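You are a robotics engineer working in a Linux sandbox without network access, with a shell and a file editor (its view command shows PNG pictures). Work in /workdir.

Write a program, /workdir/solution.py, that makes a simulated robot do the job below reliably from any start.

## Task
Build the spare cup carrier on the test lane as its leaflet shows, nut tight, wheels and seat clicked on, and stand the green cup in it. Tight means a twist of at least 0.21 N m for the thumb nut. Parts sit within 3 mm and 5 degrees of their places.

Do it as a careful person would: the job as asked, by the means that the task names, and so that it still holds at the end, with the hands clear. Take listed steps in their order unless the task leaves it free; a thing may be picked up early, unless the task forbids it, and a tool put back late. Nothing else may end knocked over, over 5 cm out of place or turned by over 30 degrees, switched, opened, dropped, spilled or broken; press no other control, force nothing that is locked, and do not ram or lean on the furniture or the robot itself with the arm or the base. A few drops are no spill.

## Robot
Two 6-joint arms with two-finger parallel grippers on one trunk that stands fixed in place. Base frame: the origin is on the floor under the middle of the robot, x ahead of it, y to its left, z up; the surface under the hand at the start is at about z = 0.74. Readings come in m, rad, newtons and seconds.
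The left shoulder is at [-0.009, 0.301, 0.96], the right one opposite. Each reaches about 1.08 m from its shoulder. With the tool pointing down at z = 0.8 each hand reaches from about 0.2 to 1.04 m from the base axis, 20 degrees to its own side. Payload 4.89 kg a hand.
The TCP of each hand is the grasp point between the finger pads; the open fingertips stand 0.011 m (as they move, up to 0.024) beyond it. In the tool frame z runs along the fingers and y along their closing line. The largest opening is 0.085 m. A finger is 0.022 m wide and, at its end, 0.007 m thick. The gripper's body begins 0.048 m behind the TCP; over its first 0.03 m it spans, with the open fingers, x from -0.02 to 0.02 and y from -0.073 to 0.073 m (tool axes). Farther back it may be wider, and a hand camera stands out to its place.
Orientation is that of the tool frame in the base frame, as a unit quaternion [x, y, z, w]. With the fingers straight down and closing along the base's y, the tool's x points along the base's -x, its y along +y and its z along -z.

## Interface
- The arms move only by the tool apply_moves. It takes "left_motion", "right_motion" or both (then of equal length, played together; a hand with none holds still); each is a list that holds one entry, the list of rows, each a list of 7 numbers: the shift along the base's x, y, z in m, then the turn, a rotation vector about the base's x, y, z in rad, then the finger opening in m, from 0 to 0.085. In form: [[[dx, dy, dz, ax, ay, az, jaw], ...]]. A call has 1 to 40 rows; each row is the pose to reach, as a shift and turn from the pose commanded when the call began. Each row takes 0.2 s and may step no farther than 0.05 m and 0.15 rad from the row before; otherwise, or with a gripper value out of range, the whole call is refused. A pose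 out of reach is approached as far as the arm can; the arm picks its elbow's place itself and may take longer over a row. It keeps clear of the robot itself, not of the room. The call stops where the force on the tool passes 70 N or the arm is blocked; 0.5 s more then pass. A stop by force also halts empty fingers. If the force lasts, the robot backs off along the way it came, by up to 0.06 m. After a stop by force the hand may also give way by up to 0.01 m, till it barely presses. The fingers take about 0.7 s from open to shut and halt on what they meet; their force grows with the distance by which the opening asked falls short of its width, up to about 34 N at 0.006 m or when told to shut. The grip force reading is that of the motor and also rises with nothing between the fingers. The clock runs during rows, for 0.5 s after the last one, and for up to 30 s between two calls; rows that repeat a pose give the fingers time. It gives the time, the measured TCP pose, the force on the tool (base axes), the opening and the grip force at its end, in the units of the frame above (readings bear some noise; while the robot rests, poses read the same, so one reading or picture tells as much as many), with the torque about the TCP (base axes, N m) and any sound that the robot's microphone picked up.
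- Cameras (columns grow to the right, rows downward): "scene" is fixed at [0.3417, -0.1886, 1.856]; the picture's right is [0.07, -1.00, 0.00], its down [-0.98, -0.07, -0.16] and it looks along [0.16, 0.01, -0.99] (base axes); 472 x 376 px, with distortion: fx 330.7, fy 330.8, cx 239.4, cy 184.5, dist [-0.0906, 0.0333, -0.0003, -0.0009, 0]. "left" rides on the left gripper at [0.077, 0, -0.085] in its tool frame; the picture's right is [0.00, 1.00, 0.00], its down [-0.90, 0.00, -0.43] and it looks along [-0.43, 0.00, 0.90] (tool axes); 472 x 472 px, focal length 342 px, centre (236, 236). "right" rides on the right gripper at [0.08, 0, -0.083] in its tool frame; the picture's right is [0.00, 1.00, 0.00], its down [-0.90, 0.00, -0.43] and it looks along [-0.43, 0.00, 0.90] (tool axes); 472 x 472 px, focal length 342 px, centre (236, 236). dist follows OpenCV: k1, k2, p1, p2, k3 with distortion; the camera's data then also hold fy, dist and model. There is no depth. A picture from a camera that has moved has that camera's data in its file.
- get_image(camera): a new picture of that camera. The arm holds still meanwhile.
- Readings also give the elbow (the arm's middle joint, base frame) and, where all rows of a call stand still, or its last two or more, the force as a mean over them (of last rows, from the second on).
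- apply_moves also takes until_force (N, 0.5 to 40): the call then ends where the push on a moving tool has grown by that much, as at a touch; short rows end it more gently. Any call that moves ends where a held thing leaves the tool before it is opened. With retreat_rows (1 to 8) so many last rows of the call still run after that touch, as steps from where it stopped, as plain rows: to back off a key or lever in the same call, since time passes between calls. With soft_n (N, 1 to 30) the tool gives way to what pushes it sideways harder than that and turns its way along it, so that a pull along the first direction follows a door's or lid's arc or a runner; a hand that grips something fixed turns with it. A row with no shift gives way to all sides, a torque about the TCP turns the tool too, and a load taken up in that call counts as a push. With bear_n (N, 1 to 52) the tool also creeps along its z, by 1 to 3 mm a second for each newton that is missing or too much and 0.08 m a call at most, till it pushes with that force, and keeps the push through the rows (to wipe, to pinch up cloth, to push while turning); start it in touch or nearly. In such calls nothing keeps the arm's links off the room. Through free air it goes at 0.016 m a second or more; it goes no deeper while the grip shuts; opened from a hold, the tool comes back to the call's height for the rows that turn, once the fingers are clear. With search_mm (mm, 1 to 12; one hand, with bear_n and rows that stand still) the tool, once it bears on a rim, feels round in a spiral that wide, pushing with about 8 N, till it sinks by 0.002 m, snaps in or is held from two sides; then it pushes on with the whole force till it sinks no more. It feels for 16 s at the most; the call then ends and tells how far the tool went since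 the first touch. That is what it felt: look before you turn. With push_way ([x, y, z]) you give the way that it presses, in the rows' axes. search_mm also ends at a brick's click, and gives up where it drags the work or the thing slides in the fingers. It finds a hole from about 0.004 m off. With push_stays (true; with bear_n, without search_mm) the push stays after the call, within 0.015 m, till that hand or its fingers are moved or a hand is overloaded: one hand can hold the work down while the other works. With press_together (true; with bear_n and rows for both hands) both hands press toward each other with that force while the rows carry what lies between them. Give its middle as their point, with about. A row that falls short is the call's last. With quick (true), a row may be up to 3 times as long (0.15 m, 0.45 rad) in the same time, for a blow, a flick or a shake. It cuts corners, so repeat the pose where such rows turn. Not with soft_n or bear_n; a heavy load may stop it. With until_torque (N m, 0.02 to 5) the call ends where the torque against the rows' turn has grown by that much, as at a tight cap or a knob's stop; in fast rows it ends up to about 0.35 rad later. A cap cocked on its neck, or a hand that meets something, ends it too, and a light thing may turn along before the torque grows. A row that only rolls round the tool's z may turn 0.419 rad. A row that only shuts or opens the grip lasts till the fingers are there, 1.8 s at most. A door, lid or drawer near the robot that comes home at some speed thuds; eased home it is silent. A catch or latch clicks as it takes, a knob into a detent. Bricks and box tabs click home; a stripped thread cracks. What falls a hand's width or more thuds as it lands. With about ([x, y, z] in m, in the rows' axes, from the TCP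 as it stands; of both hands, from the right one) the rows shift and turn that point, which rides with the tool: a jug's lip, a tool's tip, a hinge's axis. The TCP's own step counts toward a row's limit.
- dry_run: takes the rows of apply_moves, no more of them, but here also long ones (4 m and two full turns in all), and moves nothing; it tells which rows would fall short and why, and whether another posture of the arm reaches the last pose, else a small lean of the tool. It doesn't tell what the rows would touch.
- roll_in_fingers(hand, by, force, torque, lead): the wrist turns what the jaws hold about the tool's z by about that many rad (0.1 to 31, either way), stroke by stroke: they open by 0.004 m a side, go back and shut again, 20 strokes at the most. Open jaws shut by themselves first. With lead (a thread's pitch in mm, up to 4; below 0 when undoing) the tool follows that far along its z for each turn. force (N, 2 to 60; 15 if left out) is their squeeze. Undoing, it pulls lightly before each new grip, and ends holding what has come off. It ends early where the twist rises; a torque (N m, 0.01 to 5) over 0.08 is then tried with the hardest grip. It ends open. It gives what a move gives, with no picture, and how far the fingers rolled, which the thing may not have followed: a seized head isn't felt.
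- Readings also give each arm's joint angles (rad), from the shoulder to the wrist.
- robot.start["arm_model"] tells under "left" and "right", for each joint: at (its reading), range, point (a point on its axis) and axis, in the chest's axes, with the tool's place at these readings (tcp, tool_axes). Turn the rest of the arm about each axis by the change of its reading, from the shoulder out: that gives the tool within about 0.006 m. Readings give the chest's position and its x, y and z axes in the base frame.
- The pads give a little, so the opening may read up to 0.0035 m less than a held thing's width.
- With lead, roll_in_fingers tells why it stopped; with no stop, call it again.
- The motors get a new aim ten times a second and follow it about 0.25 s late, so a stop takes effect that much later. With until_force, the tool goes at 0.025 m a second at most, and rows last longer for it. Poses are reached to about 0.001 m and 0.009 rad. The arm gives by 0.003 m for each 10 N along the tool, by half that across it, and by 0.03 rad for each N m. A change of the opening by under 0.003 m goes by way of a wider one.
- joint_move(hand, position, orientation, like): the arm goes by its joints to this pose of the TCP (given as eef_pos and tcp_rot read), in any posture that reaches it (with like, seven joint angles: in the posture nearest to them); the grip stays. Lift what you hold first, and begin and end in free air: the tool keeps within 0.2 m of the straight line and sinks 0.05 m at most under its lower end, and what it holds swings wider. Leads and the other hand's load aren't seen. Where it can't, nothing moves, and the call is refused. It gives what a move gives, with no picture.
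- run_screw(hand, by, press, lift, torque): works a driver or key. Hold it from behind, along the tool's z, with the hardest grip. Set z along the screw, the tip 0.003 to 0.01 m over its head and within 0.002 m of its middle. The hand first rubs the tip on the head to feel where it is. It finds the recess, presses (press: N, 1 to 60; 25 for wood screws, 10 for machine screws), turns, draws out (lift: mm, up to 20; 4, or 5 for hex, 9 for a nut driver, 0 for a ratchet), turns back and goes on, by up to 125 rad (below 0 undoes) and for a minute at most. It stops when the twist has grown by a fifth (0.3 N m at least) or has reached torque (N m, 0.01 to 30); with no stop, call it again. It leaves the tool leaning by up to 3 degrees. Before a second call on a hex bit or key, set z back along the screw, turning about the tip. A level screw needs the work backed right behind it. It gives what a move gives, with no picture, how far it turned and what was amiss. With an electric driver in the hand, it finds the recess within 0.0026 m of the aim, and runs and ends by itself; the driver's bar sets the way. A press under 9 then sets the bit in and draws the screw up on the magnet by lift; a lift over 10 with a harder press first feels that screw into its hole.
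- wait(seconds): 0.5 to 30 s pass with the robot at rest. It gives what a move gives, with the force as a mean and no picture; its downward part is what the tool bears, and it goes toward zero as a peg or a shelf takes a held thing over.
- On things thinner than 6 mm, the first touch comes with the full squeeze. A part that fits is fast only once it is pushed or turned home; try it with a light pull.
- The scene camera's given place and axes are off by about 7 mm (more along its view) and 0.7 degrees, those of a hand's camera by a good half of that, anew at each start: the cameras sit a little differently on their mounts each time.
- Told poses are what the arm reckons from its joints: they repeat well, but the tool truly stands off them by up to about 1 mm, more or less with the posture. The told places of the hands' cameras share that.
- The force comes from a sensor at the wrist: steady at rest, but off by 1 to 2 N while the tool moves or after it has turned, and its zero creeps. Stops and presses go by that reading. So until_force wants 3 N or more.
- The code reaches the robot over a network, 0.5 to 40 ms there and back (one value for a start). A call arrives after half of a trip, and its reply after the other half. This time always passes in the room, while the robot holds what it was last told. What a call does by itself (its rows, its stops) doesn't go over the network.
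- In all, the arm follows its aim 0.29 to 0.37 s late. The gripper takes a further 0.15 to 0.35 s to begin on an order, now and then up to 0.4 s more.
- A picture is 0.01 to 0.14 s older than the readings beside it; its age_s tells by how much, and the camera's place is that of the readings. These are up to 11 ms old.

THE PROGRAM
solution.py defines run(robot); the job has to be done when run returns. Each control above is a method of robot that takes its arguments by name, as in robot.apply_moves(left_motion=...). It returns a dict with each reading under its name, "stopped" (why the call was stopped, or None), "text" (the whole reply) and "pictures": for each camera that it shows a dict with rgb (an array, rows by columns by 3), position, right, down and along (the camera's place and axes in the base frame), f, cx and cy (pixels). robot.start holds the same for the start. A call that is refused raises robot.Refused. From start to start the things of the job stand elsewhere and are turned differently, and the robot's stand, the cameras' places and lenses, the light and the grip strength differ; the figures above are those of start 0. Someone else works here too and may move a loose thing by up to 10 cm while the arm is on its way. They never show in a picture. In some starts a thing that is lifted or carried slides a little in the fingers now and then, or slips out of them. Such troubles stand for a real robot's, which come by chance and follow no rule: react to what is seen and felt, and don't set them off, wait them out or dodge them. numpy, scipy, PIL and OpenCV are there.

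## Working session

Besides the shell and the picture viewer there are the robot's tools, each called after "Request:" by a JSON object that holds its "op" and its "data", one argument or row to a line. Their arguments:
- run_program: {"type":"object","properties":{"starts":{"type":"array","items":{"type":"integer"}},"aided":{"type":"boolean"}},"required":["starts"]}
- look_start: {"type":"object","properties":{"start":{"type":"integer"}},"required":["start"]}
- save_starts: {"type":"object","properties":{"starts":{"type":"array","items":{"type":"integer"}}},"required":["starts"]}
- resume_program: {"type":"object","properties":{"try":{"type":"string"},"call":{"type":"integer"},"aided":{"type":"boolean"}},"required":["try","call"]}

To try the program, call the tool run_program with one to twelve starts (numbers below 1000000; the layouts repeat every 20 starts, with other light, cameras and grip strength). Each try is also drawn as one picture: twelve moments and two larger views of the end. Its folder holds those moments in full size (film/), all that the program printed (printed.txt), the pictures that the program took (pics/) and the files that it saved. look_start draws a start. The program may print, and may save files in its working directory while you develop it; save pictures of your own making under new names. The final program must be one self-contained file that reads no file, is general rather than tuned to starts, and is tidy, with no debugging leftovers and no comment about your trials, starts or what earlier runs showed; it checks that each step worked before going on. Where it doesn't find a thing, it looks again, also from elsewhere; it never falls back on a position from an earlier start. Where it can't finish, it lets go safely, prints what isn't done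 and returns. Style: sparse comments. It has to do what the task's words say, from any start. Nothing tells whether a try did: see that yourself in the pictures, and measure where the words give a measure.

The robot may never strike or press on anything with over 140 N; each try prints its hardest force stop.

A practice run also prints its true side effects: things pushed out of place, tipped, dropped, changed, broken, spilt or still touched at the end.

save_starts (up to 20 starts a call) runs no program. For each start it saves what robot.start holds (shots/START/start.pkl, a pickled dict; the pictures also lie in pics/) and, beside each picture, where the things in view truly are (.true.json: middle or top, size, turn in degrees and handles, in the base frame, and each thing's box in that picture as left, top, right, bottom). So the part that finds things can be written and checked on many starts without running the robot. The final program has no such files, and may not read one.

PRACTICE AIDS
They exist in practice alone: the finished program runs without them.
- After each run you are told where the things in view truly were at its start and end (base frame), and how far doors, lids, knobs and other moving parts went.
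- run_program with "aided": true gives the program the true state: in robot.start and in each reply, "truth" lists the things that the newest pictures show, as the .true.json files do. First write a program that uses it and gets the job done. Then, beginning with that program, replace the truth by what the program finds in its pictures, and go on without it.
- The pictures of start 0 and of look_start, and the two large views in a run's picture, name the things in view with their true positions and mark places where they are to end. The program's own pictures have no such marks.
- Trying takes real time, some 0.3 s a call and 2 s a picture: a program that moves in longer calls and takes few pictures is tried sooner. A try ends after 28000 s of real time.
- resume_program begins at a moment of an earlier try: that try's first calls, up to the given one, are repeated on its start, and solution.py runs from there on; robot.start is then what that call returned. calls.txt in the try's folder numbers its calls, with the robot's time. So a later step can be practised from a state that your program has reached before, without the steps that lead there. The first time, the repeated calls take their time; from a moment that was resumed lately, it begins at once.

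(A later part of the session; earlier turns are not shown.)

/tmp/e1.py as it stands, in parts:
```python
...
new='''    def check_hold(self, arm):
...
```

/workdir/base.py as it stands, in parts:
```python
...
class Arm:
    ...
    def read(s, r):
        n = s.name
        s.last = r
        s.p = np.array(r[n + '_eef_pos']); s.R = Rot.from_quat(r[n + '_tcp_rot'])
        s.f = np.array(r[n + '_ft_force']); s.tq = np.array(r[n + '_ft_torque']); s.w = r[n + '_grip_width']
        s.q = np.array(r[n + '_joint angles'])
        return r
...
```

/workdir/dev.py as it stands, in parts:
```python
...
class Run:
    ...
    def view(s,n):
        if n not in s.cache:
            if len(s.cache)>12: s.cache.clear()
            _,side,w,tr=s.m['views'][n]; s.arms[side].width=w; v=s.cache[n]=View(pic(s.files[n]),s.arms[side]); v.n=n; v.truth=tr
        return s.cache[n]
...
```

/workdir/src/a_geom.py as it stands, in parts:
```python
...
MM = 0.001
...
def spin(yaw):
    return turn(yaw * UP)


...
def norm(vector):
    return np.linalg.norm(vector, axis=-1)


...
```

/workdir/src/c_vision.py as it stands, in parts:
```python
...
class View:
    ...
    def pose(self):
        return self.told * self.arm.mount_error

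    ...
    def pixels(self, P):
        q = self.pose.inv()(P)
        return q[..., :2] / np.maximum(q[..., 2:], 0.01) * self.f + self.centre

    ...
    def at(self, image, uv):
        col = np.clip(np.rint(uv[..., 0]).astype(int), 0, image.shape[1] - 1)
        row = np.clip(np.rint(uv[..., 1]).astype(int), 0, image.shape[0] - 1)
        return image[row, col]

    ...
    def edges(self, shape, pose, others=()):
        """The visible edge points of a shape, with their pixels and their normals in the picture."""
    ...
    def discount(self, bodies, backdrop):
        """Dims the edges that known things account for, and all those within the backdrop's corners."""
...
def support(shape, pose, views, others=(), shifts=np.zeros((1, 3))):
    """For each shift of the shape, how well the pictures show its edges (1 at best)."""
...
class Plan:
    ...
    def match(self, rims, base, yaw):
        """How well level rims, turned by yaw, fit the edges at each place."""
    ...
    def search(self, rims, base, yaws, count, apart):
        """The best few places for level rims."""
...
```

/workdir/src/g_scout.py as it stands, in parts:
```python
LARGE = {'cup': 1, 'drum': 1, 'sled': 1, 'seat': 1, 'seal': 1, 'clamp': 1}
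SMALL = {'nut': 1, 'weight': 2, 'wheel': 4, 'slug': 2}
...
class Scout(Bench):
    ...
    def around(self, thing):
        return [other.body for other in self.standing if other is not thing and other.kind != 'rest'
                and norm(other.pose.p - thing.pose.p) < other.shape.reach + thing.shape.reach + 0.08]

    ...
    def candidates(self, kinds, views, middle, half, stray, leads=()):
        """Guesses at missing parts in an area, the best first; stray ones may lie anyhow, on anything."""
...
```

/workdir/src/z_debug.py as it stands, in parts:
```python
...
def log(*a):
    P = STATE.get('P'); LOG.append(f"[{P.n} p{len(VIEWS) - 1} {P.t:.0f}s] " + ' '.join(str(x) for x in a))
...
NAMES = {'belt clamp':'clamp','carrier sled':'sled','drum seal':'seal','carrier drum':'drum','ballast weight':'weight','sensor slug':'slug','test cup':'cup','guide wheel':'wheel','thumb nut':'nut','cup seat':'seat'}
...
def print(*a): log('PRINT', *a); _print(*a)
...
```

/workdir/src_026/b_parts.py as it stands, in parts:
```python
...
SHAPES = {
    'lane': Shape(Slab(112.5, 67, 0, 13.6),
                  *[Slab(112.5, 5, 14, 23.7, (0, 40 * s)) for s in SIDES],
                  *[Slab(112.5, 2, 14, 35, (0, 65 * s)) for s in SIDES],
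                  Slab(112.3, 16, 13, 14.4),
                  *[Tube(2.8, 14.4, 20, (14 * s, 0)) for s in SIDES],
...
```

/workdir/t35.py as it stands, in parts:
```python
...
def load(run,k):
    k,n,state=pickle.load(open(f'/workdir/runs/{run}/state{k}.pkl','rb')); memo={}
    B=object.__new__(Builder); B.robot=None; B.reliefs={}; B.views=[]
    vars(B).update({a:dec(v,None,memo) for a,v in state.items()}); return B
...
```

```bash
cd /workdir && for s in 50 51; do echo == $s; grep -n "DROP\|FIND\|FOUND\|PRINT\|TRUTH\|SHIFT\|!! apply\|PRESS" runs/032_start$s/log.txt | cut -c1-200 | head -30; done
```

```text
== 50
14:[92 p39 190s]    !! apply_moves stopped in row 9 (right hand): the held thing left the tool; the commanded pose is now the measured one
15:[92 p39 190s] PRINT the right arm did not get through (stopped in row 9 (right hand): the held thing left the tool; the commanded pose is now the measured one)
16:[93 p39 192s] FIND sled [564.  45. 804.]
17:[96 p40 194s]    TRUTH sled unknown [533. 100. 761.] tilt 0 off  in tool [608.  42. 921.]
20:[105 p44 242s] FOUND sled [534. 100. 760.] tilt 0 cpu 110
25:[120 p49 291s]    !! apply_moves stopped in row 7 (left hand): the held thing left the tool; the commanded pose is now the measured one
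26:[120 p49 291s] PRINT the left arm did not get through (stopped in row 7 (left hand): the held thing left the tool; the commanded pose is now the measured one)
27:[121 p49 292s] FIND sled [557.  55. 804.]
30:[133 p54 343s] FOUND sled [534. 100. 760.] tilt 0 cpu 78
43:[174 p67 434s] DROP wheel [ 571. -111.  809.] 37
44:[175 p67 436s] PRINT synthetic drop
45:[176 p67 438s] FIND wheel [ 567. -111.  814.]
46:[179 p68 445s]    TRUTH wheel  [ 609. -169.  765.] tilt 90 off [166.2 -34.7  18. ] in tool [ 612. -114.  920.]
72:[303 p124 746s] FOUND wheel [ 609. -169.  765.] tilt 87 cpu 88
88:[346 p136 860s]   PRESS 12 4 d [ 1.11  0.87 11.01] gap 0.1 2s true [ 0.1  0.5 -0.5] tilt 0 F [-0.6 -0.5  2.5]
97:[368 p142 917s]   PRESS 12 4 d [-1.72  0.26 10.46] gap 0.3 2s true [-0.5  0.2 -0.4] tilt 0 F [-0.2  0.5  0.5]
99:[370 p142 920s] FIND wheel [ 609. -169.  765.]
102:[382 p147 980s] FOUND wheel [ 609. -169.  765.] tilt 91 cpu 7
103:[382 p147 980s] PRINT stopped: there is no way to grip the wheel
104:[385 p147 1017s] PRINT not done: wheel, seal, drum, nut, weight, weight, slug, slug, seat, cup
== 51
14:[92 p39 193s] DROP sled [670. -39. 844.] 17
15:[93 p39 195s] PRINT synthetic drop
16:[94 p39 197s] FIND sled [667. -44. 863.]
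17:[96 p40 199s]    TRUTH sled unknown [681. -20. 801.] tilt 14 off  in tool [711. -43. 920.]
20:[106 p44 250s] FOUND sled [681. -20. 800.] tilt 14 cpu 105
25:[122 p49 304s]    TRUTH clamp  [ 674. -153.  776.] tilt 1 off [ -8.  -63.9   0.6] in tool [683. -89. 833.]
28:[128 p50 317s]    TRUTH clamp  [ 673. -155.  775.] tilt 0 off [ -9.  -65.9  -0.4] in tool [ 662. -129.  906.]
58:[200 p73 420s] PRINT the right arm finds no free way
64:[217 p79 450s]    TRUTH clamp  [672. -53. 781.] tilt 9 off [-10.   36.1   5.6] in tool [622. -28. 819.]
65:[217 p79 450s]    TRUTH sled  [681.  13. 786.] tilt 5 off [ -0.3 103.8   1. ] in tool [622. -28. 819.]
66:[217 p79 450s]    TRUTH wheel  [730.  73. 774.] tilt 5 off [ -1.6 103.7  -4.4] in tool [622. -28. 819.]
67:[217 p79 450s]    TRUTH wheel  [528. -92. 747.] tilt 0 off [-103.    58.4  -31.4] in tool [622. -28. 819.]
68:[217 p79 450s]    TRUTH wheel  [732. -47. 784.] tilt 5 off [  0.4 -16.3   5.6] in tool [622. -28. 819.]
71:[221 p79 458s]   PRESS 20 d [-1.07 -0.12  2.5 ] gap -0.5 4s true [ 1.6  0.8 -0.1] tilt 0 F [ 0.5 -0.7  1.6]
72:[223 p79 461s]   PRESS 32 d [-1.81 -0.31  2.14] gap -3.2 4s true [ 3.1  0.3 -2.4] tilt 1 F [0.6 1.6 2.7]
73:[228 p80 466s]    TRUTH clamp  [672. -54. 775.] tilt 0 off [-10.   35.1  -0.4] in tool [622. -28. 820.]
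74:[228 p80 466s]    TRUTH sled  [681.  10. 785.] tilt 0 off [ -0.3 100.8   0. ] in tool [622. -28. 820.]
75:[228 p80 466s]    TRUTH wheel  [728.  72. 779.] tilt 0 off [ -3.6 102.7   0.6] in tool [622. -28. 820.]
76:[228 p80 466s]    TRUTH wheel  [733. -48. 779.] tilt 0 off [  1.4 -17.3   0.6] in tool [622. -28. 820.]
79:[232 p80 474s]   PRESS 20 d [-0.33 -0.09 -0.28] gap -3.2 4s true [ 3.2  1.3 -2.2] tilt 1 F [-0.1  0.1  1.4]
80:[234 p80 478s]   PRESS 32 d [-0.03  0.22 -0.03] gap -3.2 4s true [ 2.6  1.3 -1.4] tilt 1 F [0.2 0.7 3.6]
81:[237 p80 481s] PRINT the wheel does not go into its place
82:[240 p81 490s]    TRUTH sled  [681.   9. 785.] tilt 0 off [-0.3 99.8  0. ] in tool [ 728. -540.  788.]
83:[240 p81 490s]    TRUTH wheel  [727.  72. 779.] tilt 0 off [ -4.6 102.7   0.6] in tool [ 728. -540.  788.]
84:[240 p81 490s]    TRUTH wheel  [734. -48. 779.] tilt 0 off [  2.4 -17.3   0.6] in tool [ 728. -540.  788.]
88:[249 p83 510s] PRINT the sled is not seen in its place
90:[255 p85 521s] PRINT the sled is not seen in its place
92:[261 p87 531s] PRINT the sled is not seen in its place
94:[267 p89 542s] PRINT the sled is not seen in its place
96:[273 p91 553s] PRINT the sled is not seen in its place
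```

```bash
cd /workdir && sed -n 14,34p runs/032_start51/log.txt | cut -c1-220; sed -n 52,70p runs/032_start51/log.txt | cut -c1-220;  echo == 48; grep -n "DROP\|FIND\|FOUND\|PRINT\|TRUTH\|SHIFT\|!! " runs/032_start48/log.txt | sed 's/; the commanded pose is now the measured one//; s/apply_moves stopped in//' | grep -v snap | cut -c1-180 | head -44
```

```text
[92 p39 193s] DROP sled [670. -39. 844.] 17
[93 p39 195s] PRINT synthetic drop
[94 p39 197s] FIND sled [667. -44. 863.]
[96 p40 199s]    TRUTH sled unknown [681. -20. 801.] tilt 14 off  in tool [711. -43. 920.]
[98 p41 203s]     candidates sled 0.28 [678. -21. 803.] tilt 14 askew room
[106 p44 250s]     candidates sled 0.49 [681. -20. 800.] tilt 14 askew room; sled 0.38 [680. -20. 801.] tilt 14 askew room; sled 0.32 [683. -19. 803.] tilt 18 askew room
[106 p44 250s] FOUND sled [681. -20. 800.] tilt 14 cpu 105
[112 p46 292s]   measure clamp [0.73 0.48] rise -0.4 d [0.98 0.74 0.  ] rot [-0.    0.01 -0.7 ] lane [ 0.74 -0.8  14.4 ] -0.6
[112 p46 292s] pick sled right lean 14 cost 0.10 [679. -25. 780.]
[114 p47 293s]   measure sled [0.57] rise 0.5 d [0.22 0.02 0.52] rot [-0.   -0.09  0.04] lane [64.91  2.19 40.62] 5.5
[116 p48 295s]   measure sled [0.58 0.56] rise -0.1 d [ 0.27  0.15 -0.13] rot [-0.11 -0.07  0.1 ] lane [65.06  1.91 40.49] 5.6
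[122 p49 304s]    TRUTH clamp  [ 674. -153.  776.] tilt 1 off [ -8.  -63.9   0.6] in tool [683. -89. 833.]
[122 p49 304s]   hold sled 0.68 d [ 1.4  -0.28  0.  ] rot [0.24 0.32 0.21] w 15.6/15.6 true [-0.9  0.5 -0.2] tilt 0
[124 p49 312s]   lower gap -0.4 touch true [-1.5  0.8 -0.4] tilt 0
[128 p50 317s]    TRUTH clamp  [ 673. -155.  775.] tilt 0 off [ -9.  -65.9  -0.4] in tool [ 662. -129.  906.]
[130 p51 319s]   measure sled [0.53 0.6 ] rise -0.3 d [-0.53 -1.81  0.  ] rot [-0.    0.02  0.14] lane [-1.08 -0.28 24.5 ] -0.5
[130 p51 319s] STEP wheel
[135 p53 327s]   measure sled [0.58 0.57] rise -0.8 d [-0.44  0.36  0.  ] rot [ 0.05  0.02 -0.04] lane [-0.71  0.16 24.5 ] -0.5
[135 p53 327s] pick wheel right lean 0 cost 0.25 [ 498. -208.  740.]
[139 p55 332s]   measure wheel [0.77] rise -0.1 d [0.27 1.02 0.  ] rot [ 0.  0. -0.] lane [-116.37  183.18   -0.03] 
[141 p56 334s]   measure wheel [0.77 0.53] rise 0.2 d [-0.01 -0.05  0.  ] rot [ 0. -0. -0.] lane [-116.42  183.19   -0.03] 
[190 p69 406s]    !! heard: snap
[190 p69 406s]   lower gap 0.5 touch true [-1.2 -0.9 -0.1] tilt 0
[192 p69 409s] STEP wheel
[196 p71 413s]   measure sled [0.61 0.61] rise -1.0 d [-0.04 -0.11  0.  ] rot [-0.03 -0.01 -0.12] lane [-0.79 -0.11 24.5 ] -0.5
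[196 p71 413s] pick wheel right lean 40 cost 1.17 [ 733. -549.  740.]
[200 p73 420s]   measure wheel [0.76] rise 0.1 d [-0.32  1.33  0.  ] rot [-0.01 -0.   -0.  ] lane [-458.35  -49.82   -0.56] 
[200 p73 420s] PRINT the right arm finds no free way
[205 p75 428s]   measure sled [0.56 0.7 ] rise -0.3 d [ 0.02 -0.19  0.  ] rot [-0.07 -0.07  0.15] lane [-0.97 -0.13 24.5 ] -0.4
[205 p75 428s] pick wheel right lean 40 cost 1.21 [ 733. -548.  740.]
[209 p77 434s]   measure wheel [0.68] rise 0.1 d [-0.19 -0.38  0.  ] rot [-0. -0.  0.] lane [-458.72  -49.63   -0.56] 
[211 p78 436s]   measure wheel [0.68 0.68] rise 0.3 d [-0.11  0.17  0.  ] rot [-0. -0.  0.] lane [-458.55  -49.53   -0.56] 
[216 p78 450s]    !! heard: pop
[217 p79 450s]    TRUTH clamp  [672. -53. 781.] tilt 9 off [-10.   36.1   5.6] in tool [622. -28. 819.]
[217 p79 450s]    TRUTH sled  [681.  13. 786.] tilt 5 off [ -0.3 103.8   1. ] in tool [622. -28. 819.]
[217 p79 450s]    TRUTH wheel  [730.  73. 774.] tilt 5 off [ -1.6 103.7  -4.4] in tool [622. -28. 819.]
[217 p79 450s]    TRUTH wheel  [528. -92. 747.] tilt 0 off [-103.    58.4  -31.4] in tool [622. -28. 819.]
[217 p79 450s]    TRUTH wheel  [732. -47. 784.] tilt 5 off [  0.4 -16.3   5.6] in tool [622. -28. 819.]
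[217 p79 450s]   hold wheel 0.71 d [0.05 0.08 0.04] rot [-0.03 -0.04 -0.02] w 22.0/22.0 true [1.3 0.9 0.3] tilt 1
[219 p79 454s]   lower gap 2.0 touch true [1.3 0.9 0.3] tilt 1
== 48
71:[253 p86 433s] DROP nut [ 723. -140.  840.] 16
72:[254 p86 435s] PRINT synthetic drop
73:[255 p86 436s] FIND nut [ 724. -142.  847.]
74:[257 p87 438s]    TRUTH nut unknown [ 706. -121.  795.] tilt 90 off  in tool [ 774. -143.  915.]
77:[267 p91 463s] FOUND nut [ 706. -120.  794.] tilt 91 cpu 7
78:[267 p91 463s] SHIFT nut [592. -97. 753.] tilt 91 -> 90
84:[282 p94 491s] SHIFT nut [592. -30. 740.] tilt 90 -> 0
99:[317 p102 778s]    !! roll_in_fingers the twist at the wrist rose to the torque asked for
115:[362 p117 834s] DROP weight [ 677. -129.  843.] 25
116:[363 p117 836s]    !! heard: thud
117:[363 p117 836s] PRINT synthetic drop
118:[364 p117 837s]    !! heard: thud, thud
119:[364 p117 837s] FIND weight [ 677. -134.  852.]
120:[366 p118 839s]    TRUTH weight  [178.   4.  58.] tilt 90 off [-553.   127.1 -733.3] in tool [687. -86. 915.]
131:[431 p143 1005s] FOUND weight [ 731. -216.  752.] tilt 90 cpu 25
132:[431 p143 1005s] SHIFT weight [ 802. -270.  740.] tilt 90 -> 0
136:[436 p145 1018s] PRINT the weight is not where it was seen
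137:[437 p145 1019s] FIND weight [ 732. -213.  752.]
164:[599 p211 1409s] FOUND weight [ 337. -391.  752.] tilt 90 cpu 79
165:[599 p211 1409s] SHIFT weight [ 592. -210.  740.] tilt 90 -> 0
168:[603 p213 1417s] PRINT the weight is not where it was seen
169:[604 p213 1419s] FIND weight [ 335. -384.  752.]
274:[1239 p484 2858s] FOUND weight [958. 591. 752.] tilt 90 cpu 250
275:[1239 p484 2858s] SHIFT weight [794. 173. 752.] tilt 90 -> 90
278:[1243 p486 2868s] PRINT the weight is not where it was seen
279:[1245 p486 2871s] FIND weight [954. 581. 752.]
283:[1252 p488 2885s]    !!  row 1 (left hand): the force on the tool passed its limit at 109 N (the readings are from after the stop)
284:[1253 p488 2886s]    !!  row 1 (left hand): the force on the tool passed its limit at 77 N (the readings are from after the stop)
285:[1254 p488 2887s]    !!  row 1 (left hand): the force on the tool passed its limit at 79 N (the readings are from after the stop)
291:[1278 p497 2933s] FOUND weight [969. 595. 752.] tilt 90 cpu 7
292:[1278 p497 2933s] SHIFT weight [772. 180. 740.] tilt 90 -> 0
297:[1287 p499 2953s]    !!  row 1 (left hand): the force on the tool passed its limit at 80 N (the readings are from after the stop)
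298:[1287 p499 2953s] PRINT the left arm did not get through (stopped in row 1 (left hand): the force on the tool passed its limit at 80 N (the readings are from after the stop))
299:[1290 p499 2957s] SHIFT weight [742. 180. 740.] tilt 90 -> 0
305:[1298 p501 2970s] PRINT the weight is not where it was seen
306:[1301 p501 2973s] FIND weight [967. 595. 752.]
351:[1565 p617 3546s] FOUND weight [ 338. -296.  752.] tilt 90 cpu 104
352:[1565 p617 3546s] SHIFT weight [ 562. -161.  752.] tilt 90 -> 90
356:[1575 p620 3576s] PRINT the weight is not where it was seen
357:[1576 p620 3577s] FIND weight [ 335. -285.  752.]
363:[1610 p634 3644s] FOUND weight [ 356. -241.  752.] tilt 90 cpu 8
364:[1610 p634 3644s] SHIFT weight [ 592. -191.  752.] tilt 90 -> 90
368:[1617 p637 3659s] PRINT the weight is not where it was seen
369:[1618 p637 3660s] FIND weight [ 359. -257.  752.]
```

```bash
cd /workdir && cat full.py crop.py && python3 full.py 032_start46:138 032_start47:34 032_start49:118 032_start50:146 032_start51:42 032_start51:51
```

```text
from dev import *
# full.py run:view ...
ims=[];lab=[];runs={}
for a in sys.argv[1:]:
    r,n=a.split(':'); R=runs.setdefault(r,Run('runs/'+r)); v=R.view(int(n)); rs=[x for x in R.recs if int(n) in x[2]]
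    ims.append(cv2.resize(draw(v,[(SHAPES[rs[-1][1]],rs[-1][3])] if rs else []),(400,400),interpolation=cv2.INTER_AREA)); lab.append(r[-2:]+' '+n)
sheet(ims,min(len(ims),3),labels=lab)
from dev import *
# crop.py run:view:x,y,z[:halfwidth_mm] ...
ims=[];lab=[];runs={}
for a in sys.argv[1:]:
    r,n,p,*h=a.split(':'); R=runs.setdefault(r,Run('runs/'+r)); v=R.view(int(n)); P=np.array(list(map(float,p.split(','))))*MM
    hs=(float(h[0]) if h else 22)*MM*v.f/norm(P-v.pose.p); m=v.pixels(P); N=250; k=N/2/hs
    im=cv2.warpAffine((255*(v.rgb/255.)**0.7).astype('uint8'),np.array([[k,0,N/2-k*m[0]],[0,k,N/2-k*m[1]]]),(N,N),flags=cv2.INTER_CUBIC)
    ims.append(im); lab.append(r[-2:]+' '+n)
sheet(ims,min(len(ims),5),labels=lab)
```

View /workdir/m1.png

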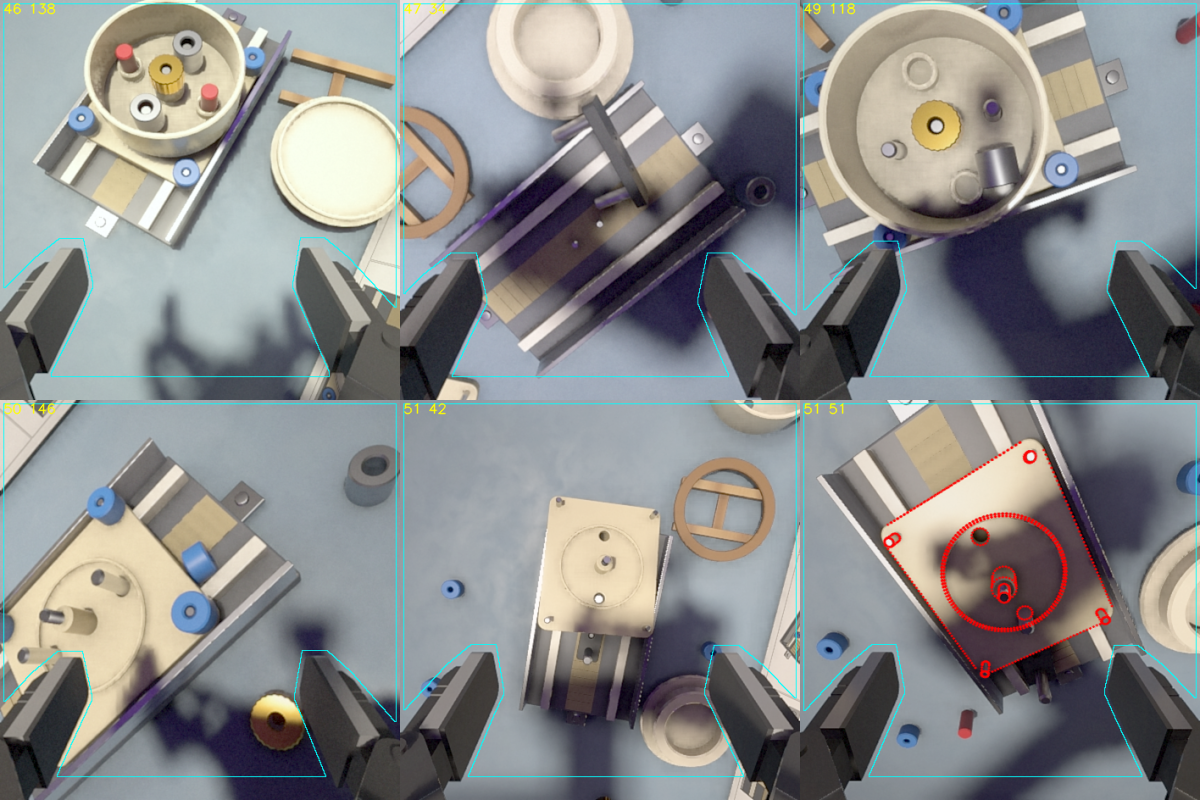

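```bash
cd /workdir && for d in runs/019* runs/020* runs/025* runs/026* runs/027* runs/032*; do f=$d/log.txt; grep -q "left the tool\|has slipped" $f || continue; echo "== $(basename $d)"; python3 - $f <<'E'
import sys,re
L=open(sys.argv[1]).read().split('\n')
for i,l in enumerate(L):
    if '!!' in l and 'left the tool' in l:
        pk=[x for x in L[:i] if ' pick ' in x][-1]; k=pk.split()[4]
        t=[x for x in L[i:i+14] if 'TRUTH '+k in x][:1]; f=[x for x in L[i:i+5] if 'FIND' in x][:1]
        print(' ',pk[:70],'|',l[:5],re.search(r'row \d+',l).group(0),'|',(f[0].split('FIND')[1] if f else ''),'|',t[0].split('TRUTH')[1][:50] if t else '')
E
done
```

```text
== 019_start23
  [175 p62 340s] pick seal right lean 10 cost 0.37 [809.  33. 750.] | [183  row 2 |  seal |  seal unknown [808.  30. 752.] tilt 0 off  in tool
== 019_start25
== 019_start29
  [174 p62 328s] pick seal right lean 10 cost 0.31 [815. -85. 750.] | [182  row 3 |  seal |  seal unknown [811. -78. 752.] tilt 0 off  in tool
== 020_start21
  [220 p74 379s] pick nut right lean 10 cost 0.32 [ 661. -500.  740.] | [230  row 4 |  nut |  nut unknown [ 662. -499.  747.] tilt 0 off  in to
  [235 p78 403s] pick nut right lean 10 cost 0.36 [ 661. -500.  740.] | [244  row 7 |  nut |  nut unknown [ 699. -475.  747.] tilt 0 off  in to
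  [253 p84 468s] pick nut right lean 0 cost 0.00 [ 698. -476.  740.] | [262  row 8 |  nut |  nut unknown [ 712. -407.  747.] tilt 180 off  in 
== 025_start31
  [120 p47 215s] pick wheel right lean 0 cost 0.25 [ 829. -101.  740.] | [129  row 7 |  wheel |  wheel  [ 796. -125.  747.] tilt 180 off [164.5 -9
== 025_start32
  [56 p28 126s] pick clamp right lean 0 cost 0.08 [ 633. -396.  740.] | [65 p row 10 |  clamp |  clamp unknown [ 670. -242.  769.] tilt 11 off  in
== 025_start33
  [199 p69 324s] pick drum right lean 0 cost 0.07 [719. 150. 740.] | [208  row 3 |  drum |  drum unknown [722. 152. 759.] tilt 0 off  in tool
  [243 p82 388s] pick nut left lean 0 cost 0.00 [568. -81. 740.] | [252  row 7 |  nut |  nut unknown [ 500. -101.  754.] tilt 90 off  in t
== 025_start35
  [79 p35 162s] pick sled right lean 0 cost 0.04 [493.  85. 740.] | [88 p row 9 |  sled |  sled unknown [490.  81. 761.] tilt 0 off  in tool
  [307 p103 752s] pick weight right lean 0 cost 0.05 [ 666. -275.  740.] | [316  row 13 |  weight |  weight  [ 920. -580.  753.] tilt 90 off [509.5 -8
== 026_start21
  [212 p75 394s] pick seal right lean 10 cost 0.41 [806. -91. 750.] | [222  row 18 |  seal [ 701. -164.  817.] |  seal unknown [778. -80. 772.] tilt 22 off  in too
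== 026_start31
  [57 p28 139s] pick clamp right lean 0 cost 0.09 [ 615. -346.  740.] | [68 p row 10 |  clamp [ 642. -244.  806.] |  clamp unknown [ 601. -263.  750.] tilt 104 off  i
== 026_start33
  [236 p82 412s] pick nut right lean 0 cost 0.00 [568. -81. 740.] | [245  row 10 |  nut [ 640. -119.  830.] |  nut unknown [573. -27. 747.] tilt 180 off  in too
== 026_start36
  [189 p70 359s] pick wheel right lean 30 cost 0.99 [ 576. -511.  740.] | [201  row 23 |  wheel [ 735. -232.  760.] |  wheel  [ 701. -287.  747.] tilt 0 off [  17.3 -13
== 027_start41
  [426 p143 1003s] pick weight right lean 10 cost 0.33 [ 583. -361.  740 | [438  row 1 |  weight [ 643. -248.  795.] |  weight  [ 763. -285.  752.] tilt 90 off [-218.3  
== 032_start50
  [81 p36 176s] pick sled right lean 0 cost 0.03 [520. 133. 740.] | [92 p row 9 |  sled [564.  45. 804.] |  sled unknown [533. 100. 761.] tilt 0 off  in tool
  [109 p46 277s] pick sled left lean 0 cost 0.03 [534. 100. 740.] | [120  row 7 |  sled [557.  55. 804.] | grep: runs/019_start24/log.txt: No such file or directory
grep: runs/019_start27/log.txt: No such file or directory
grep: runs/019_start28/log.txt: No such file or directory
```

```bash
cd /workdir && python3 full.py 032_start48:143 032_start48:211 032_start48:481 032_start48:484 032_start48:487 032_start48:488 && python3 - <<'E'
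from PIL import Image
a=Image.open('/workdir/m1.png'); b=Image.open('/workdir/shots/8/pics/000_scene.png').convert('RGB').resize((754,600)); import glob
f=sorted(glob.glob('/workdir/runs/032_start48/film/*'))
print(f)
c=Image.open(f[-1]).convert('RGB'); c=c.resize((446,int(c.height*446/c.width)))
o=Image.new('RGB',(1200,1400)); o.paste(a,(0,0)); o.paste(b,(0,800)); o.paste(c,(754,800)); o.save('/workdir/m2.png')
E
grep -B1 "FOUND weight" runs/032_start48/log.txt | grep candid | cut -c1-150 | head -20; grep "measure weight" runs/032_start48/log.txt | cut -c1-80 | head -24; grep "force on the tool" runs/032_start48/log.txt | grep '!!' | cut -c1-120
```

```text
['/workdir/runs/032_start48/film/00_0s.png', '/workdir/runs/032_start48/film/01_91s.png', '/workdir/runs/032_start48/film/02_319s.png', '/workdir/runs/032_start48/film/03_741s.png', '/workdir/runs/032_start48/film/04_1406s.png', '/workdir/runs/032_start48/film/05_1928s.png', '/workdir/runs/032_start48/film/06_2938s.png', '/workdir/runs/032_start48/film/07_4017s.png', '/workdir/runs/032_start48/film/08_4941s.png', '/workdir/runs/032_start48/film/09_5766s.png', '/workdir/runs/032_start48/film/10_7089s.png', '/workdir/runs/032_start48/film/11_7989s.png']
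[431 p143 1005s]     candidates weight 0.38 [ 731. -216.  752.] tilt 90  room; weight 0.31 [ 731. -216.  752.] tilt 89 askew room; weight 0.27 [ 755. 
[599 p211 1409s]     candidates weight 0.43 [ 337. -391.  752.] tilt 90  room; weight 0.40 [ 337. -391.  750.] tilt 92 askew ; weight 0.36 [ 337. -373
[1239 p484 2858s]     candidates weight 0.37 [958. 591. 752.] tilt 90  room; weight 0.33 [1000.  573.  752.] tilt 86 askew ; weight 0.29 [958. 631. 75
[1278 p497 2933s]     candidates weight 0.41 [969. 595. 752.] tilt 90  room; weight 0.37 [969. 595. 754.] tilt 91 askew ; weight 0.36 [973. 573. 752.]
[1565 p617 3546s]     candidates weight 0.40 [ 338. -296.  752.] tilt 90  room; weight 0.40 [ 338. -297.  750.] tilt 87 askew ; weight 0.37 [ 337. -32
[1610 p634 3644s]     candidates weight 0.47 [ 334. -244.  755.] tilt 84 askew ; weight 0.36 [ 356. -241.  752.] tilt 90  room; weight 0.28 [ 356. -23
[1672 p664 3762s]     candidates weight 0.39 [ 335. -180.  756.] tilt 85 askew ; weight 0.39 [ 357. -177.  752.] tilt 90  room; weight 0.37 [ 357. -17
[1902 p758 4296s]     candidates weight 0.37 [762. 585. 754.] tilt 88 askew ; weight 0.37 [750. 586. 754.] tilt 93 askew ; weight 0.36 [750. 585. 752.
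[1948 p775 4386s]     candidates weight 0.36 [750. 586. 752.] tilt 90  room; weight 0.33 [750. 585. 754.] tilt 80 askew ; weight 0.33 [763. 586. 754.]
[2044 p816 4581s]     candidates weight 0.39 [357. 169. 752.] tilt 90  room; weight 0.33 [357. 255. 752.] tilt 90  room; weight 0.32 [357. 254. 755.] 
[2209 p885 4935s]     candidates weight 0.36 [839. 594. 752.] tilt 90  room; weight 0.33 [839. 594. 753.] tilt 90 askew ; weight 0.31 [843. 573. 752.]
[2720 p1084 6022s]     candidates weight 0.37 [229. -68. 752.] tilt 90  room; weight 0.33 [229. -68. 751.] tilt 90 askew ; weight 0.23 [194. -87. 752.
[2735 p1091 6052s]     candidates weight 0.37 [ 336. -189.  752.] tilt 90  room; weight 0.35 [ 336. -189.  750.] tilt 90 askew ; weight 0.26 [ 360. -1
[2999 p1200 6673s]     candidates weight 0.38 [855. 575. 752.] tilt 90  room; weight 0.31 [857. 597. 752.] tilt 90  room; weight 0.29 [836. 564. 752.]
[3325 p1332 7466s]     candidates weight 0.39 [888. 779. 752.] tilt 90  room; weight 0.38 [888. 780. 757.] tilt 86 askew ; weight 0.36 [883. 770. 752.
[3350 p1338 7527s]     candidates weight 0.39 [1020.  794.  752.] tilt 91 askew ; weight 0.36 [1020.  794.  752.] tilt 90  room; weight 0.30 [1022.  7
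[3386 p1347 7602s]     candidates weight 0.43 [990. 933. 752.] tilt 87 askew ; weight 0.41 [990. 933. 752.] tilt 90  room; weight 0.34 [987. 956. 752.
[3504 p1395 7888s]     candidates weight 0.37 [730.  39. 750.] tilt 71 askew room; weight 0.20 [769.  40. 752.] tilt 73 askew room; weight 0.19 [730. 
[3539 p1408 7979s]     candidates weight 0.40 [ 796. -129.  788.] tilt 77 askew room; weight 0.22 [ 841. -156.  758.] tilt 95 askew room; weight 0.18 
[330 p108 792s]   measure weight [0.73] rise 0.3 d [ 0.42 -0.28  0.  ] rot [-0.0
[332 p109 794s]   measure weight [0.68 0.73] rise 0.1 d [ 0.   -0.38  0.  ] rot 
[346 p112 816s]   measure weight [0.7  0.65] rise 0.0 d [-0.34  0.14  0.  ] rot 
[354 p116 822s]   measure weight [0.71] rise -0.1 d [ 0.82 -0.17  0.  ] rot [0. 
[356 p117 824s]   measure weight [0.71 0.73] rise -0.4 d [-0.17 -0.2   0.  ] rot
[434 p144 1015s]   measure weight [0.32] rise -0.0 d [0.6 2.5 0. ] rot [ 0.   -0
[436 p145 1018s]   measure weight [0.35 0.08] rise -0.1 d [ 0.17 -0.31  0.  ] ro
[603 p213 1417s]   measure weight [0.23] rise 0.0 d [-2.06  7.61  0.  ] rot [-0.
[1243 p486 2868s]   measure weight [0.13] rise -0.2 d [-4.47 -9.22  0.  ] rot [ 
[1284 p499 2948s]   measure weight [0.47] rise -0.0 d [0.85 8.42 0.  ] rot [-0.0
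[1298 p501 2970s]   measure weight [0.05] rise 0.1 d [-2.72 -8.39  0.  ] rot [ 0
[1571 p619 3565s]   measure weight [0.38] rise 0.0 d [-2.62 10.4   0.  ] rot [-0
[1575 p620 3576s]   measure weight [0.4 0.1] rise -0.0 d [0.02 1.38 0.  ] rot [ 
[1615 p636 3657s]   measure weight [0.27] rise 0.0 d [ 2.63 -4.81  0.  ] rot [-0
[1617 p637 3659s]   measure weight [ 0.33 -0.03] rise 0.0 d [  0.18 -10.2    0. 
[1679 p666 3781s]   measure weight [0.1] rise 0.2 d [-11.38   3.69   0.  ] rot [
[1906 p760 4306s]   measure weight [0.47] rise 0.1 d [-1.65  0.23  0.  ] rot [0.
[1909 p761 4311s]   measure weight [0.44 0.17] rise -0.4 d [ 4.12 -0.11  0.  ] r
[1952 p777 4394s]   measure weight [0.46] rise 0.1 d [-0.95 -0.58  0.  ] rot [0.
[1954 p778 4396s]   measure weight [0.48 0.14] rise 0.6 d [-0.75  0.07  0.  ] ro
[2049 p818 4594s]   measure weight [0.26] rise 0.0 d [1.7  8.57 0.  ] rot [ 0.  
[2213 p887 4944s]   measure weight [0.12] rise -0.0 d [ 6.14 -0.28  0.  ] rot [-
[2724 p1086 6032s]   measure weight [0.09] rise -0.0 d [-0.26  2.21  0.  ] rot [
[2742 p1093 6071s]   measure weight [0.26] rise 0.0 d [1.59 9.15 0.  ] rot [ 0. 
[1252 p488 2885s]    !! apply_moves stopped in row 1 (left hand): the force on the tool passed its limit at 109 N (the r
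[1253 p488 2886s]    !! apply_moves stopped in row 1 (left hand): the force on the tool passed its limit at 77 N (the re
[1254 p488 2887s]    !! apply_moves stopped in row 1 (left hand): the force on the tool passed its limit at 79 N (the re
[1287 p499 2953s]    !! apply_moves stopped in row 1 (left hand): the force on the tool passed its limit at 80 N (the re
[2250 p897 5013s]    !! apply_moves stopped in row 4 (left hand): the force on the tool passed its limit at 127 N (the r
[2251 p897 5014s]    !! apply_moves stopped in row 3 (left hand): the force on the tool passed its limit at 77 N (the re
[2252 p897 5015s]    !! apply_moves stopped in row 3 (left hand): the force on the tool passed its limit at 76 N (the re
[2253 p897 5016s]    !! apply_moves stopped in row 3 (left hand): the force on the tool passed its limit at 78 N (the re
[2254 p897 5017s]    !! apply_moves stopped in row 3 (left hand): the force on the tool passed its limit at 79 N (the re
[2255 p897 5018s]    !! apply_moves stopped in row 3 (left hand): the force on the tool passed its limit at 107 N (the r
[2256 p897 5019s]    !! apply_moves stopped in row 3 (left hand): the force on the tool passed its limit at 88 N (the re
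[2257 p897 5020s]    !! apply_moves stopped in row 3 (left hand): the force on the tool passed its limit at 96 N (the re
[2258 p897 5021s]    !! apply_moves stopped in row 3 (left hand): the force on the tool passed its limit at 77 N (the re
[2259 p897 5022s]    !! apply_moves stopped in row 3 (left hand): the force on the tool passed its limit at 86 N (the re
[2260 p897 5023s]    !! apply_moves stopped in row 3 (left hand): the force on the tool passed its limit at 75 N (the re
[2261 p897 5024s]    !! apply_moves stopped in row 3 (left hand): the force on the tool passed its limit at 76 N (the re
[2262 p897 5025s]    !! apply_moves stopped in row 3 (left hand): the force on the tool passed its limit at 76 N (the re
[2263 p897 5026s]    !! apply_moves stopped in row 3 (left hand): the force on the tool passed its limit at 80 N (the re
[2264 p897 5027s]    !! apply_moves stopped in row 3 (left hand): the force on the tool passed its limit at 96 N (the re
```

View /workdir/m2.png

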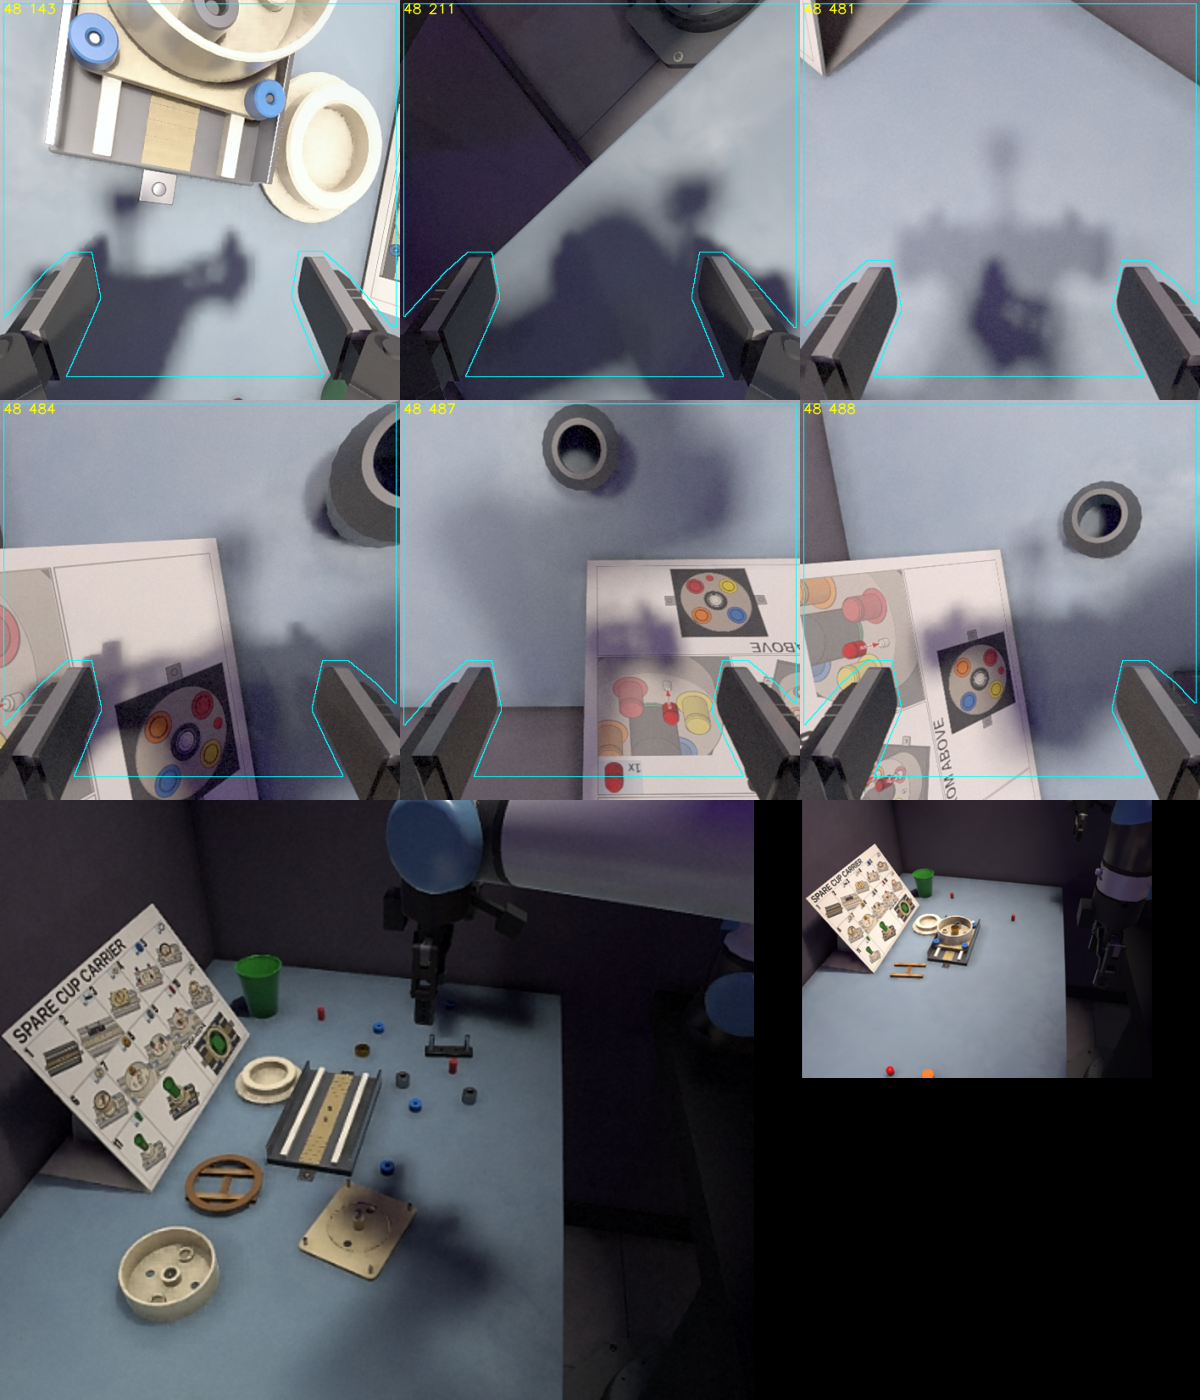

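```bash
cd /workdir && cat > t44.py <<'E'
# features of accepted stray finds
from t35 import *
import re
def feats(B,th,vs):
    others=B.around(th); per=[support(th.shape,th.pose,[v],others)[0] for v in vs]
    tot=np.zeros(4);cnt=np.full(4,3.)
    ax=th.pose.R[:,2]; y0=np.arctan2(ax[1],ax[0])
    for v in vs:
        P,uv,n=v.edges(th.shape,th.pose,others)
        w=v.at(v.free,uv)*np.float32(v.at(v.light,uv)); ch=(0.35*MM*v.f/norm(P-v.pose.p))[:,None]*n
        a=np.max([(v.at(v.lines,uv+k*ch)*(n@[1,-1j])**2).real for k in (-1,0,1)],axis=0)
        for j in range(4):
            d=v.pixels(P+1e-4*spin(y0+j*np.pi/4)[:,0])-uv; d/=norm(d)[:,None]; ww=w*(1-np.sum(d*n,1)**2)**4
            tot[j]+=ww@a; cnt[j]+=ww.sum()
    return np.array(per),tot/cnt
def job(a):
    run,k,kind,p,pos=a; B=load(run,k); R=Run('runs/'+run); vs=[R.view(n) for n in range(p-2,p+1)]
    T=[t for v in vs for t in v.truth or [] if NAMES.get(t['name'])==kind and norm(np.array(t['centre'])-pos)<0.008]
    lost=[t for t in B.things if t.kind==kind and not t.fixed]
    for t in lost: B.things.remove(t)
    B.headroom=0.02
    for v in vs: v.discount([t.body for t in B.standing],B.leaflet.points)
    r=[x for x in B.candidates({kind:1} if kind in LARGE else SMALL,vs,pos,SHAPES[kind].size+0.02,True) if x[1].kind==kind and norm(x[1].middle-pos)<0.012]
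    if not r: return f'{run} {p} none'
    sc,th=r[0]; per,dirs=feats(B,th,vs)
    return f"{run[4:]} p{p} {kind} {'REAL' if T else 'fake'} {(pos*1000).round()} tilt {np.degrees(th.pose.tilt):.0f} {sc:.2f} per {per.round(2)} dirs {dirs.round(2)}"
jobs=[]
for f in sorted(glob.glob('runs/02[67]*/log.txt')+glob.glob('runs/032*/log.txt')):
    k=-1
    for l in open(f):
        if 'STEP' in l: k+=1
        m=re.match(r'\[\d+ p(\d+) .*FOUND (\w+) \[(.*?)\]',l)
        if m and m.group(2) in SMALL and (('48' not in f) or int(m.group(1))<900 or int(m.group(1))>1390): jobs.append((f.split('/')[1],k,m.group(2),int(m.group(1)),np.array(m.group(3).split(),float)*MM))
import multiprocessing; cv2.setNumThreads(1)
with multiprocessing.Pool(2) as p:
    for l in p.imap(job,jobs): print(l,flush=True)
E
OMP_NUM_THREADS=1 timeout 500 python3 t44.py
```

```text
start21 p56 wheel REAL [ 591. -132.  747.] tilt 0 0.55 per [0.51 0.39 0.61] dirs [0.58 0.62 0.5  0.41]
start33 p89 nut REAL [573. -26. 747.] tilt 0 0.67 per [0.74 0.5  0.62] dirs [0.62 0.65 0.61 0.58]
start36 p78 wheel REAL [ 702. -287.  747.] tilt 0 0.76 per [0.83 0.65 0.69] dirs [0.72 0.69 0.72 0.77]
start40 p53 wheel REAL [382. -42. 747.] tilt 0 0.71 per [0.75 0.54 0.56] dirs [0.58 0.68 0.68 0.69]
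start40 p69 wheel REAL [472.   6. 747.] tilt 0 0.86 per [0.8  0.91 0.79] dirs [0.8  0.83 0.82 0.86]
start40 p93 wheel REAL [442. -51. 751.] tilt 90 0.57 per [0.55 0.47 0.57] dirs [0.62 0.45 0.57 0.38]
start40 p127 wheel REAL [443. -67. 751.] tilt 90 0.55 per [0.53 0.44 0.56] dirs [0.59 0.47 0.56 0.36]
start41 p131 nut REAL [ 657. -319.  747.] tilt 0 0.81 per [0.9  0.72 0.75] dirs [0.82 0.81 0.73 0.75]
start41 p162 weight REAL [ 763. -285.  752.] tilt 90 0.54 per [0.61 0.47 0.52] dirs [0.61 0.47 0.5  0.44]
027_start41 206 none
start41 p224 slug REAL [501. -89. 747.] tilt 90 0.66 per [0.43 0.43 0.69] dirs [0.75 0.46 0.54 0.43]
start42 p63 wheel REAL [ 832. -242.  747.] tilt 0 0.77 per [0.71 0.84 0.6 ] dirs [0.67 0.69 0.75 0.73]
start45 p101 nut REAL [ 461. -254.  747.] tilt 0 0.79 per [0.74 0.69 0.82] dirs [0.72 0.75 0.77 0.77]
start45 p141 slug REAL [ 615. -263.  747.] tilt 90 0.62 per [0.59 0.55 0.63] dirs [0.79 0.4  0.51 0.46]
start46 p101 weight REAL [ 641. -245.  751.] tilt 0 0.72 per [0.77 0.39 0.79] dirs [0.74 0.66 0.61 0.71]
start48 p91 nut REAL [ 706. -120.  794.] tilt 90 0.45 per [0.47 0.68 0.24] dirs [0.39 0.46 0.52 0.45]
start48 p143 weight fake [ 731. -216.  752.] tilt 90 0.37 per [0.44 0.21 0.46] dirs [0.16 0.21 0.51 0.25]
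032_start48 211 none
start48 p484 weight fake [958. 591. 752.] tilt 90 0.36 per [0.36 0.42 0.28] dirs [0.22 0.19 0.48 0.18]
start48 p497 weight fake [969. 595. 752.] tilt 90 0.28 per [0.49 0.22 0.13] dirs [0.31 0.1  0.33 0.18]
032_start48 617 none
032_start48 634 none
032_start48 664 none
start48 p758 weight fake [750. 585. 752.] tilt 90 0.35 per [0.44 0.2  0.46] dirs [0.23 0.3  0.47 0.14]
start48 p775 weight fake [750. 586. 752.] tilt 90 0.36 per [0.42 0.13 0.54] dirs [0.24 0.19 0.47 0.21]
start48 p816 weight fake [357. 169. 752.] tilt 90 0.38 per [0.49 0.53 0.03] dirs [-0.    0.24  0.55  0.22]
start48 p885 weight fake [839. 594. 752.] tilt 90 0.35 per [0.01 0.45 0.53] dirs [0.1  0.27 0.47 0.25]
start48 p1395 weight fake [730.  39. 750.] tilt 72 0.14 per [0.13 0.2  0.21] dirs [0.06 0.17 0.26 0.1 ]
start48 p1408 weight fake [ 796. -129.  788.] tilt 78 0.37 per [0.55 0.09 0.5 ] dirs [0.01 0.24 0.54 0.28]
start49 p102 nut REAL [ 480. -101.  747.] tilt 0 0.79 per [0.62 0.82 0.74] dirs [0.77 0.79 0.71 0.75]
start49 p120 weight REAL [ 649. -215.  792.] tilt 91 0.44 per [0.34 0.52 0.52] dirs [0.54 0.49 0.45 0.38]
start49 p125 weight REAL [ 517. -278.  751.] tilt 0 0.77 per [0.69 0.8  0.7 ] dirs [0.72 0.82 0.77 0.6 ]
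start49 p130 weight REAL [ 649. -215.  792.] tilt 90 0.46 per [0.41 0.55 0.49] dirs [0.59 0.4  0.49 0.36]
start50 p124 wheel REAL [ 609. -169.  765.] tilt 86 0.41 per [0.41 0.42 0.45] dirs [0.4  0.33 0.48 0.38]
start50 p147 wheel REAL [ 609. -169.  765.] tilt 89 0.38 per [0.42 0.39 0.42] dirs [0.38 0.25 0.46 0.25]
```

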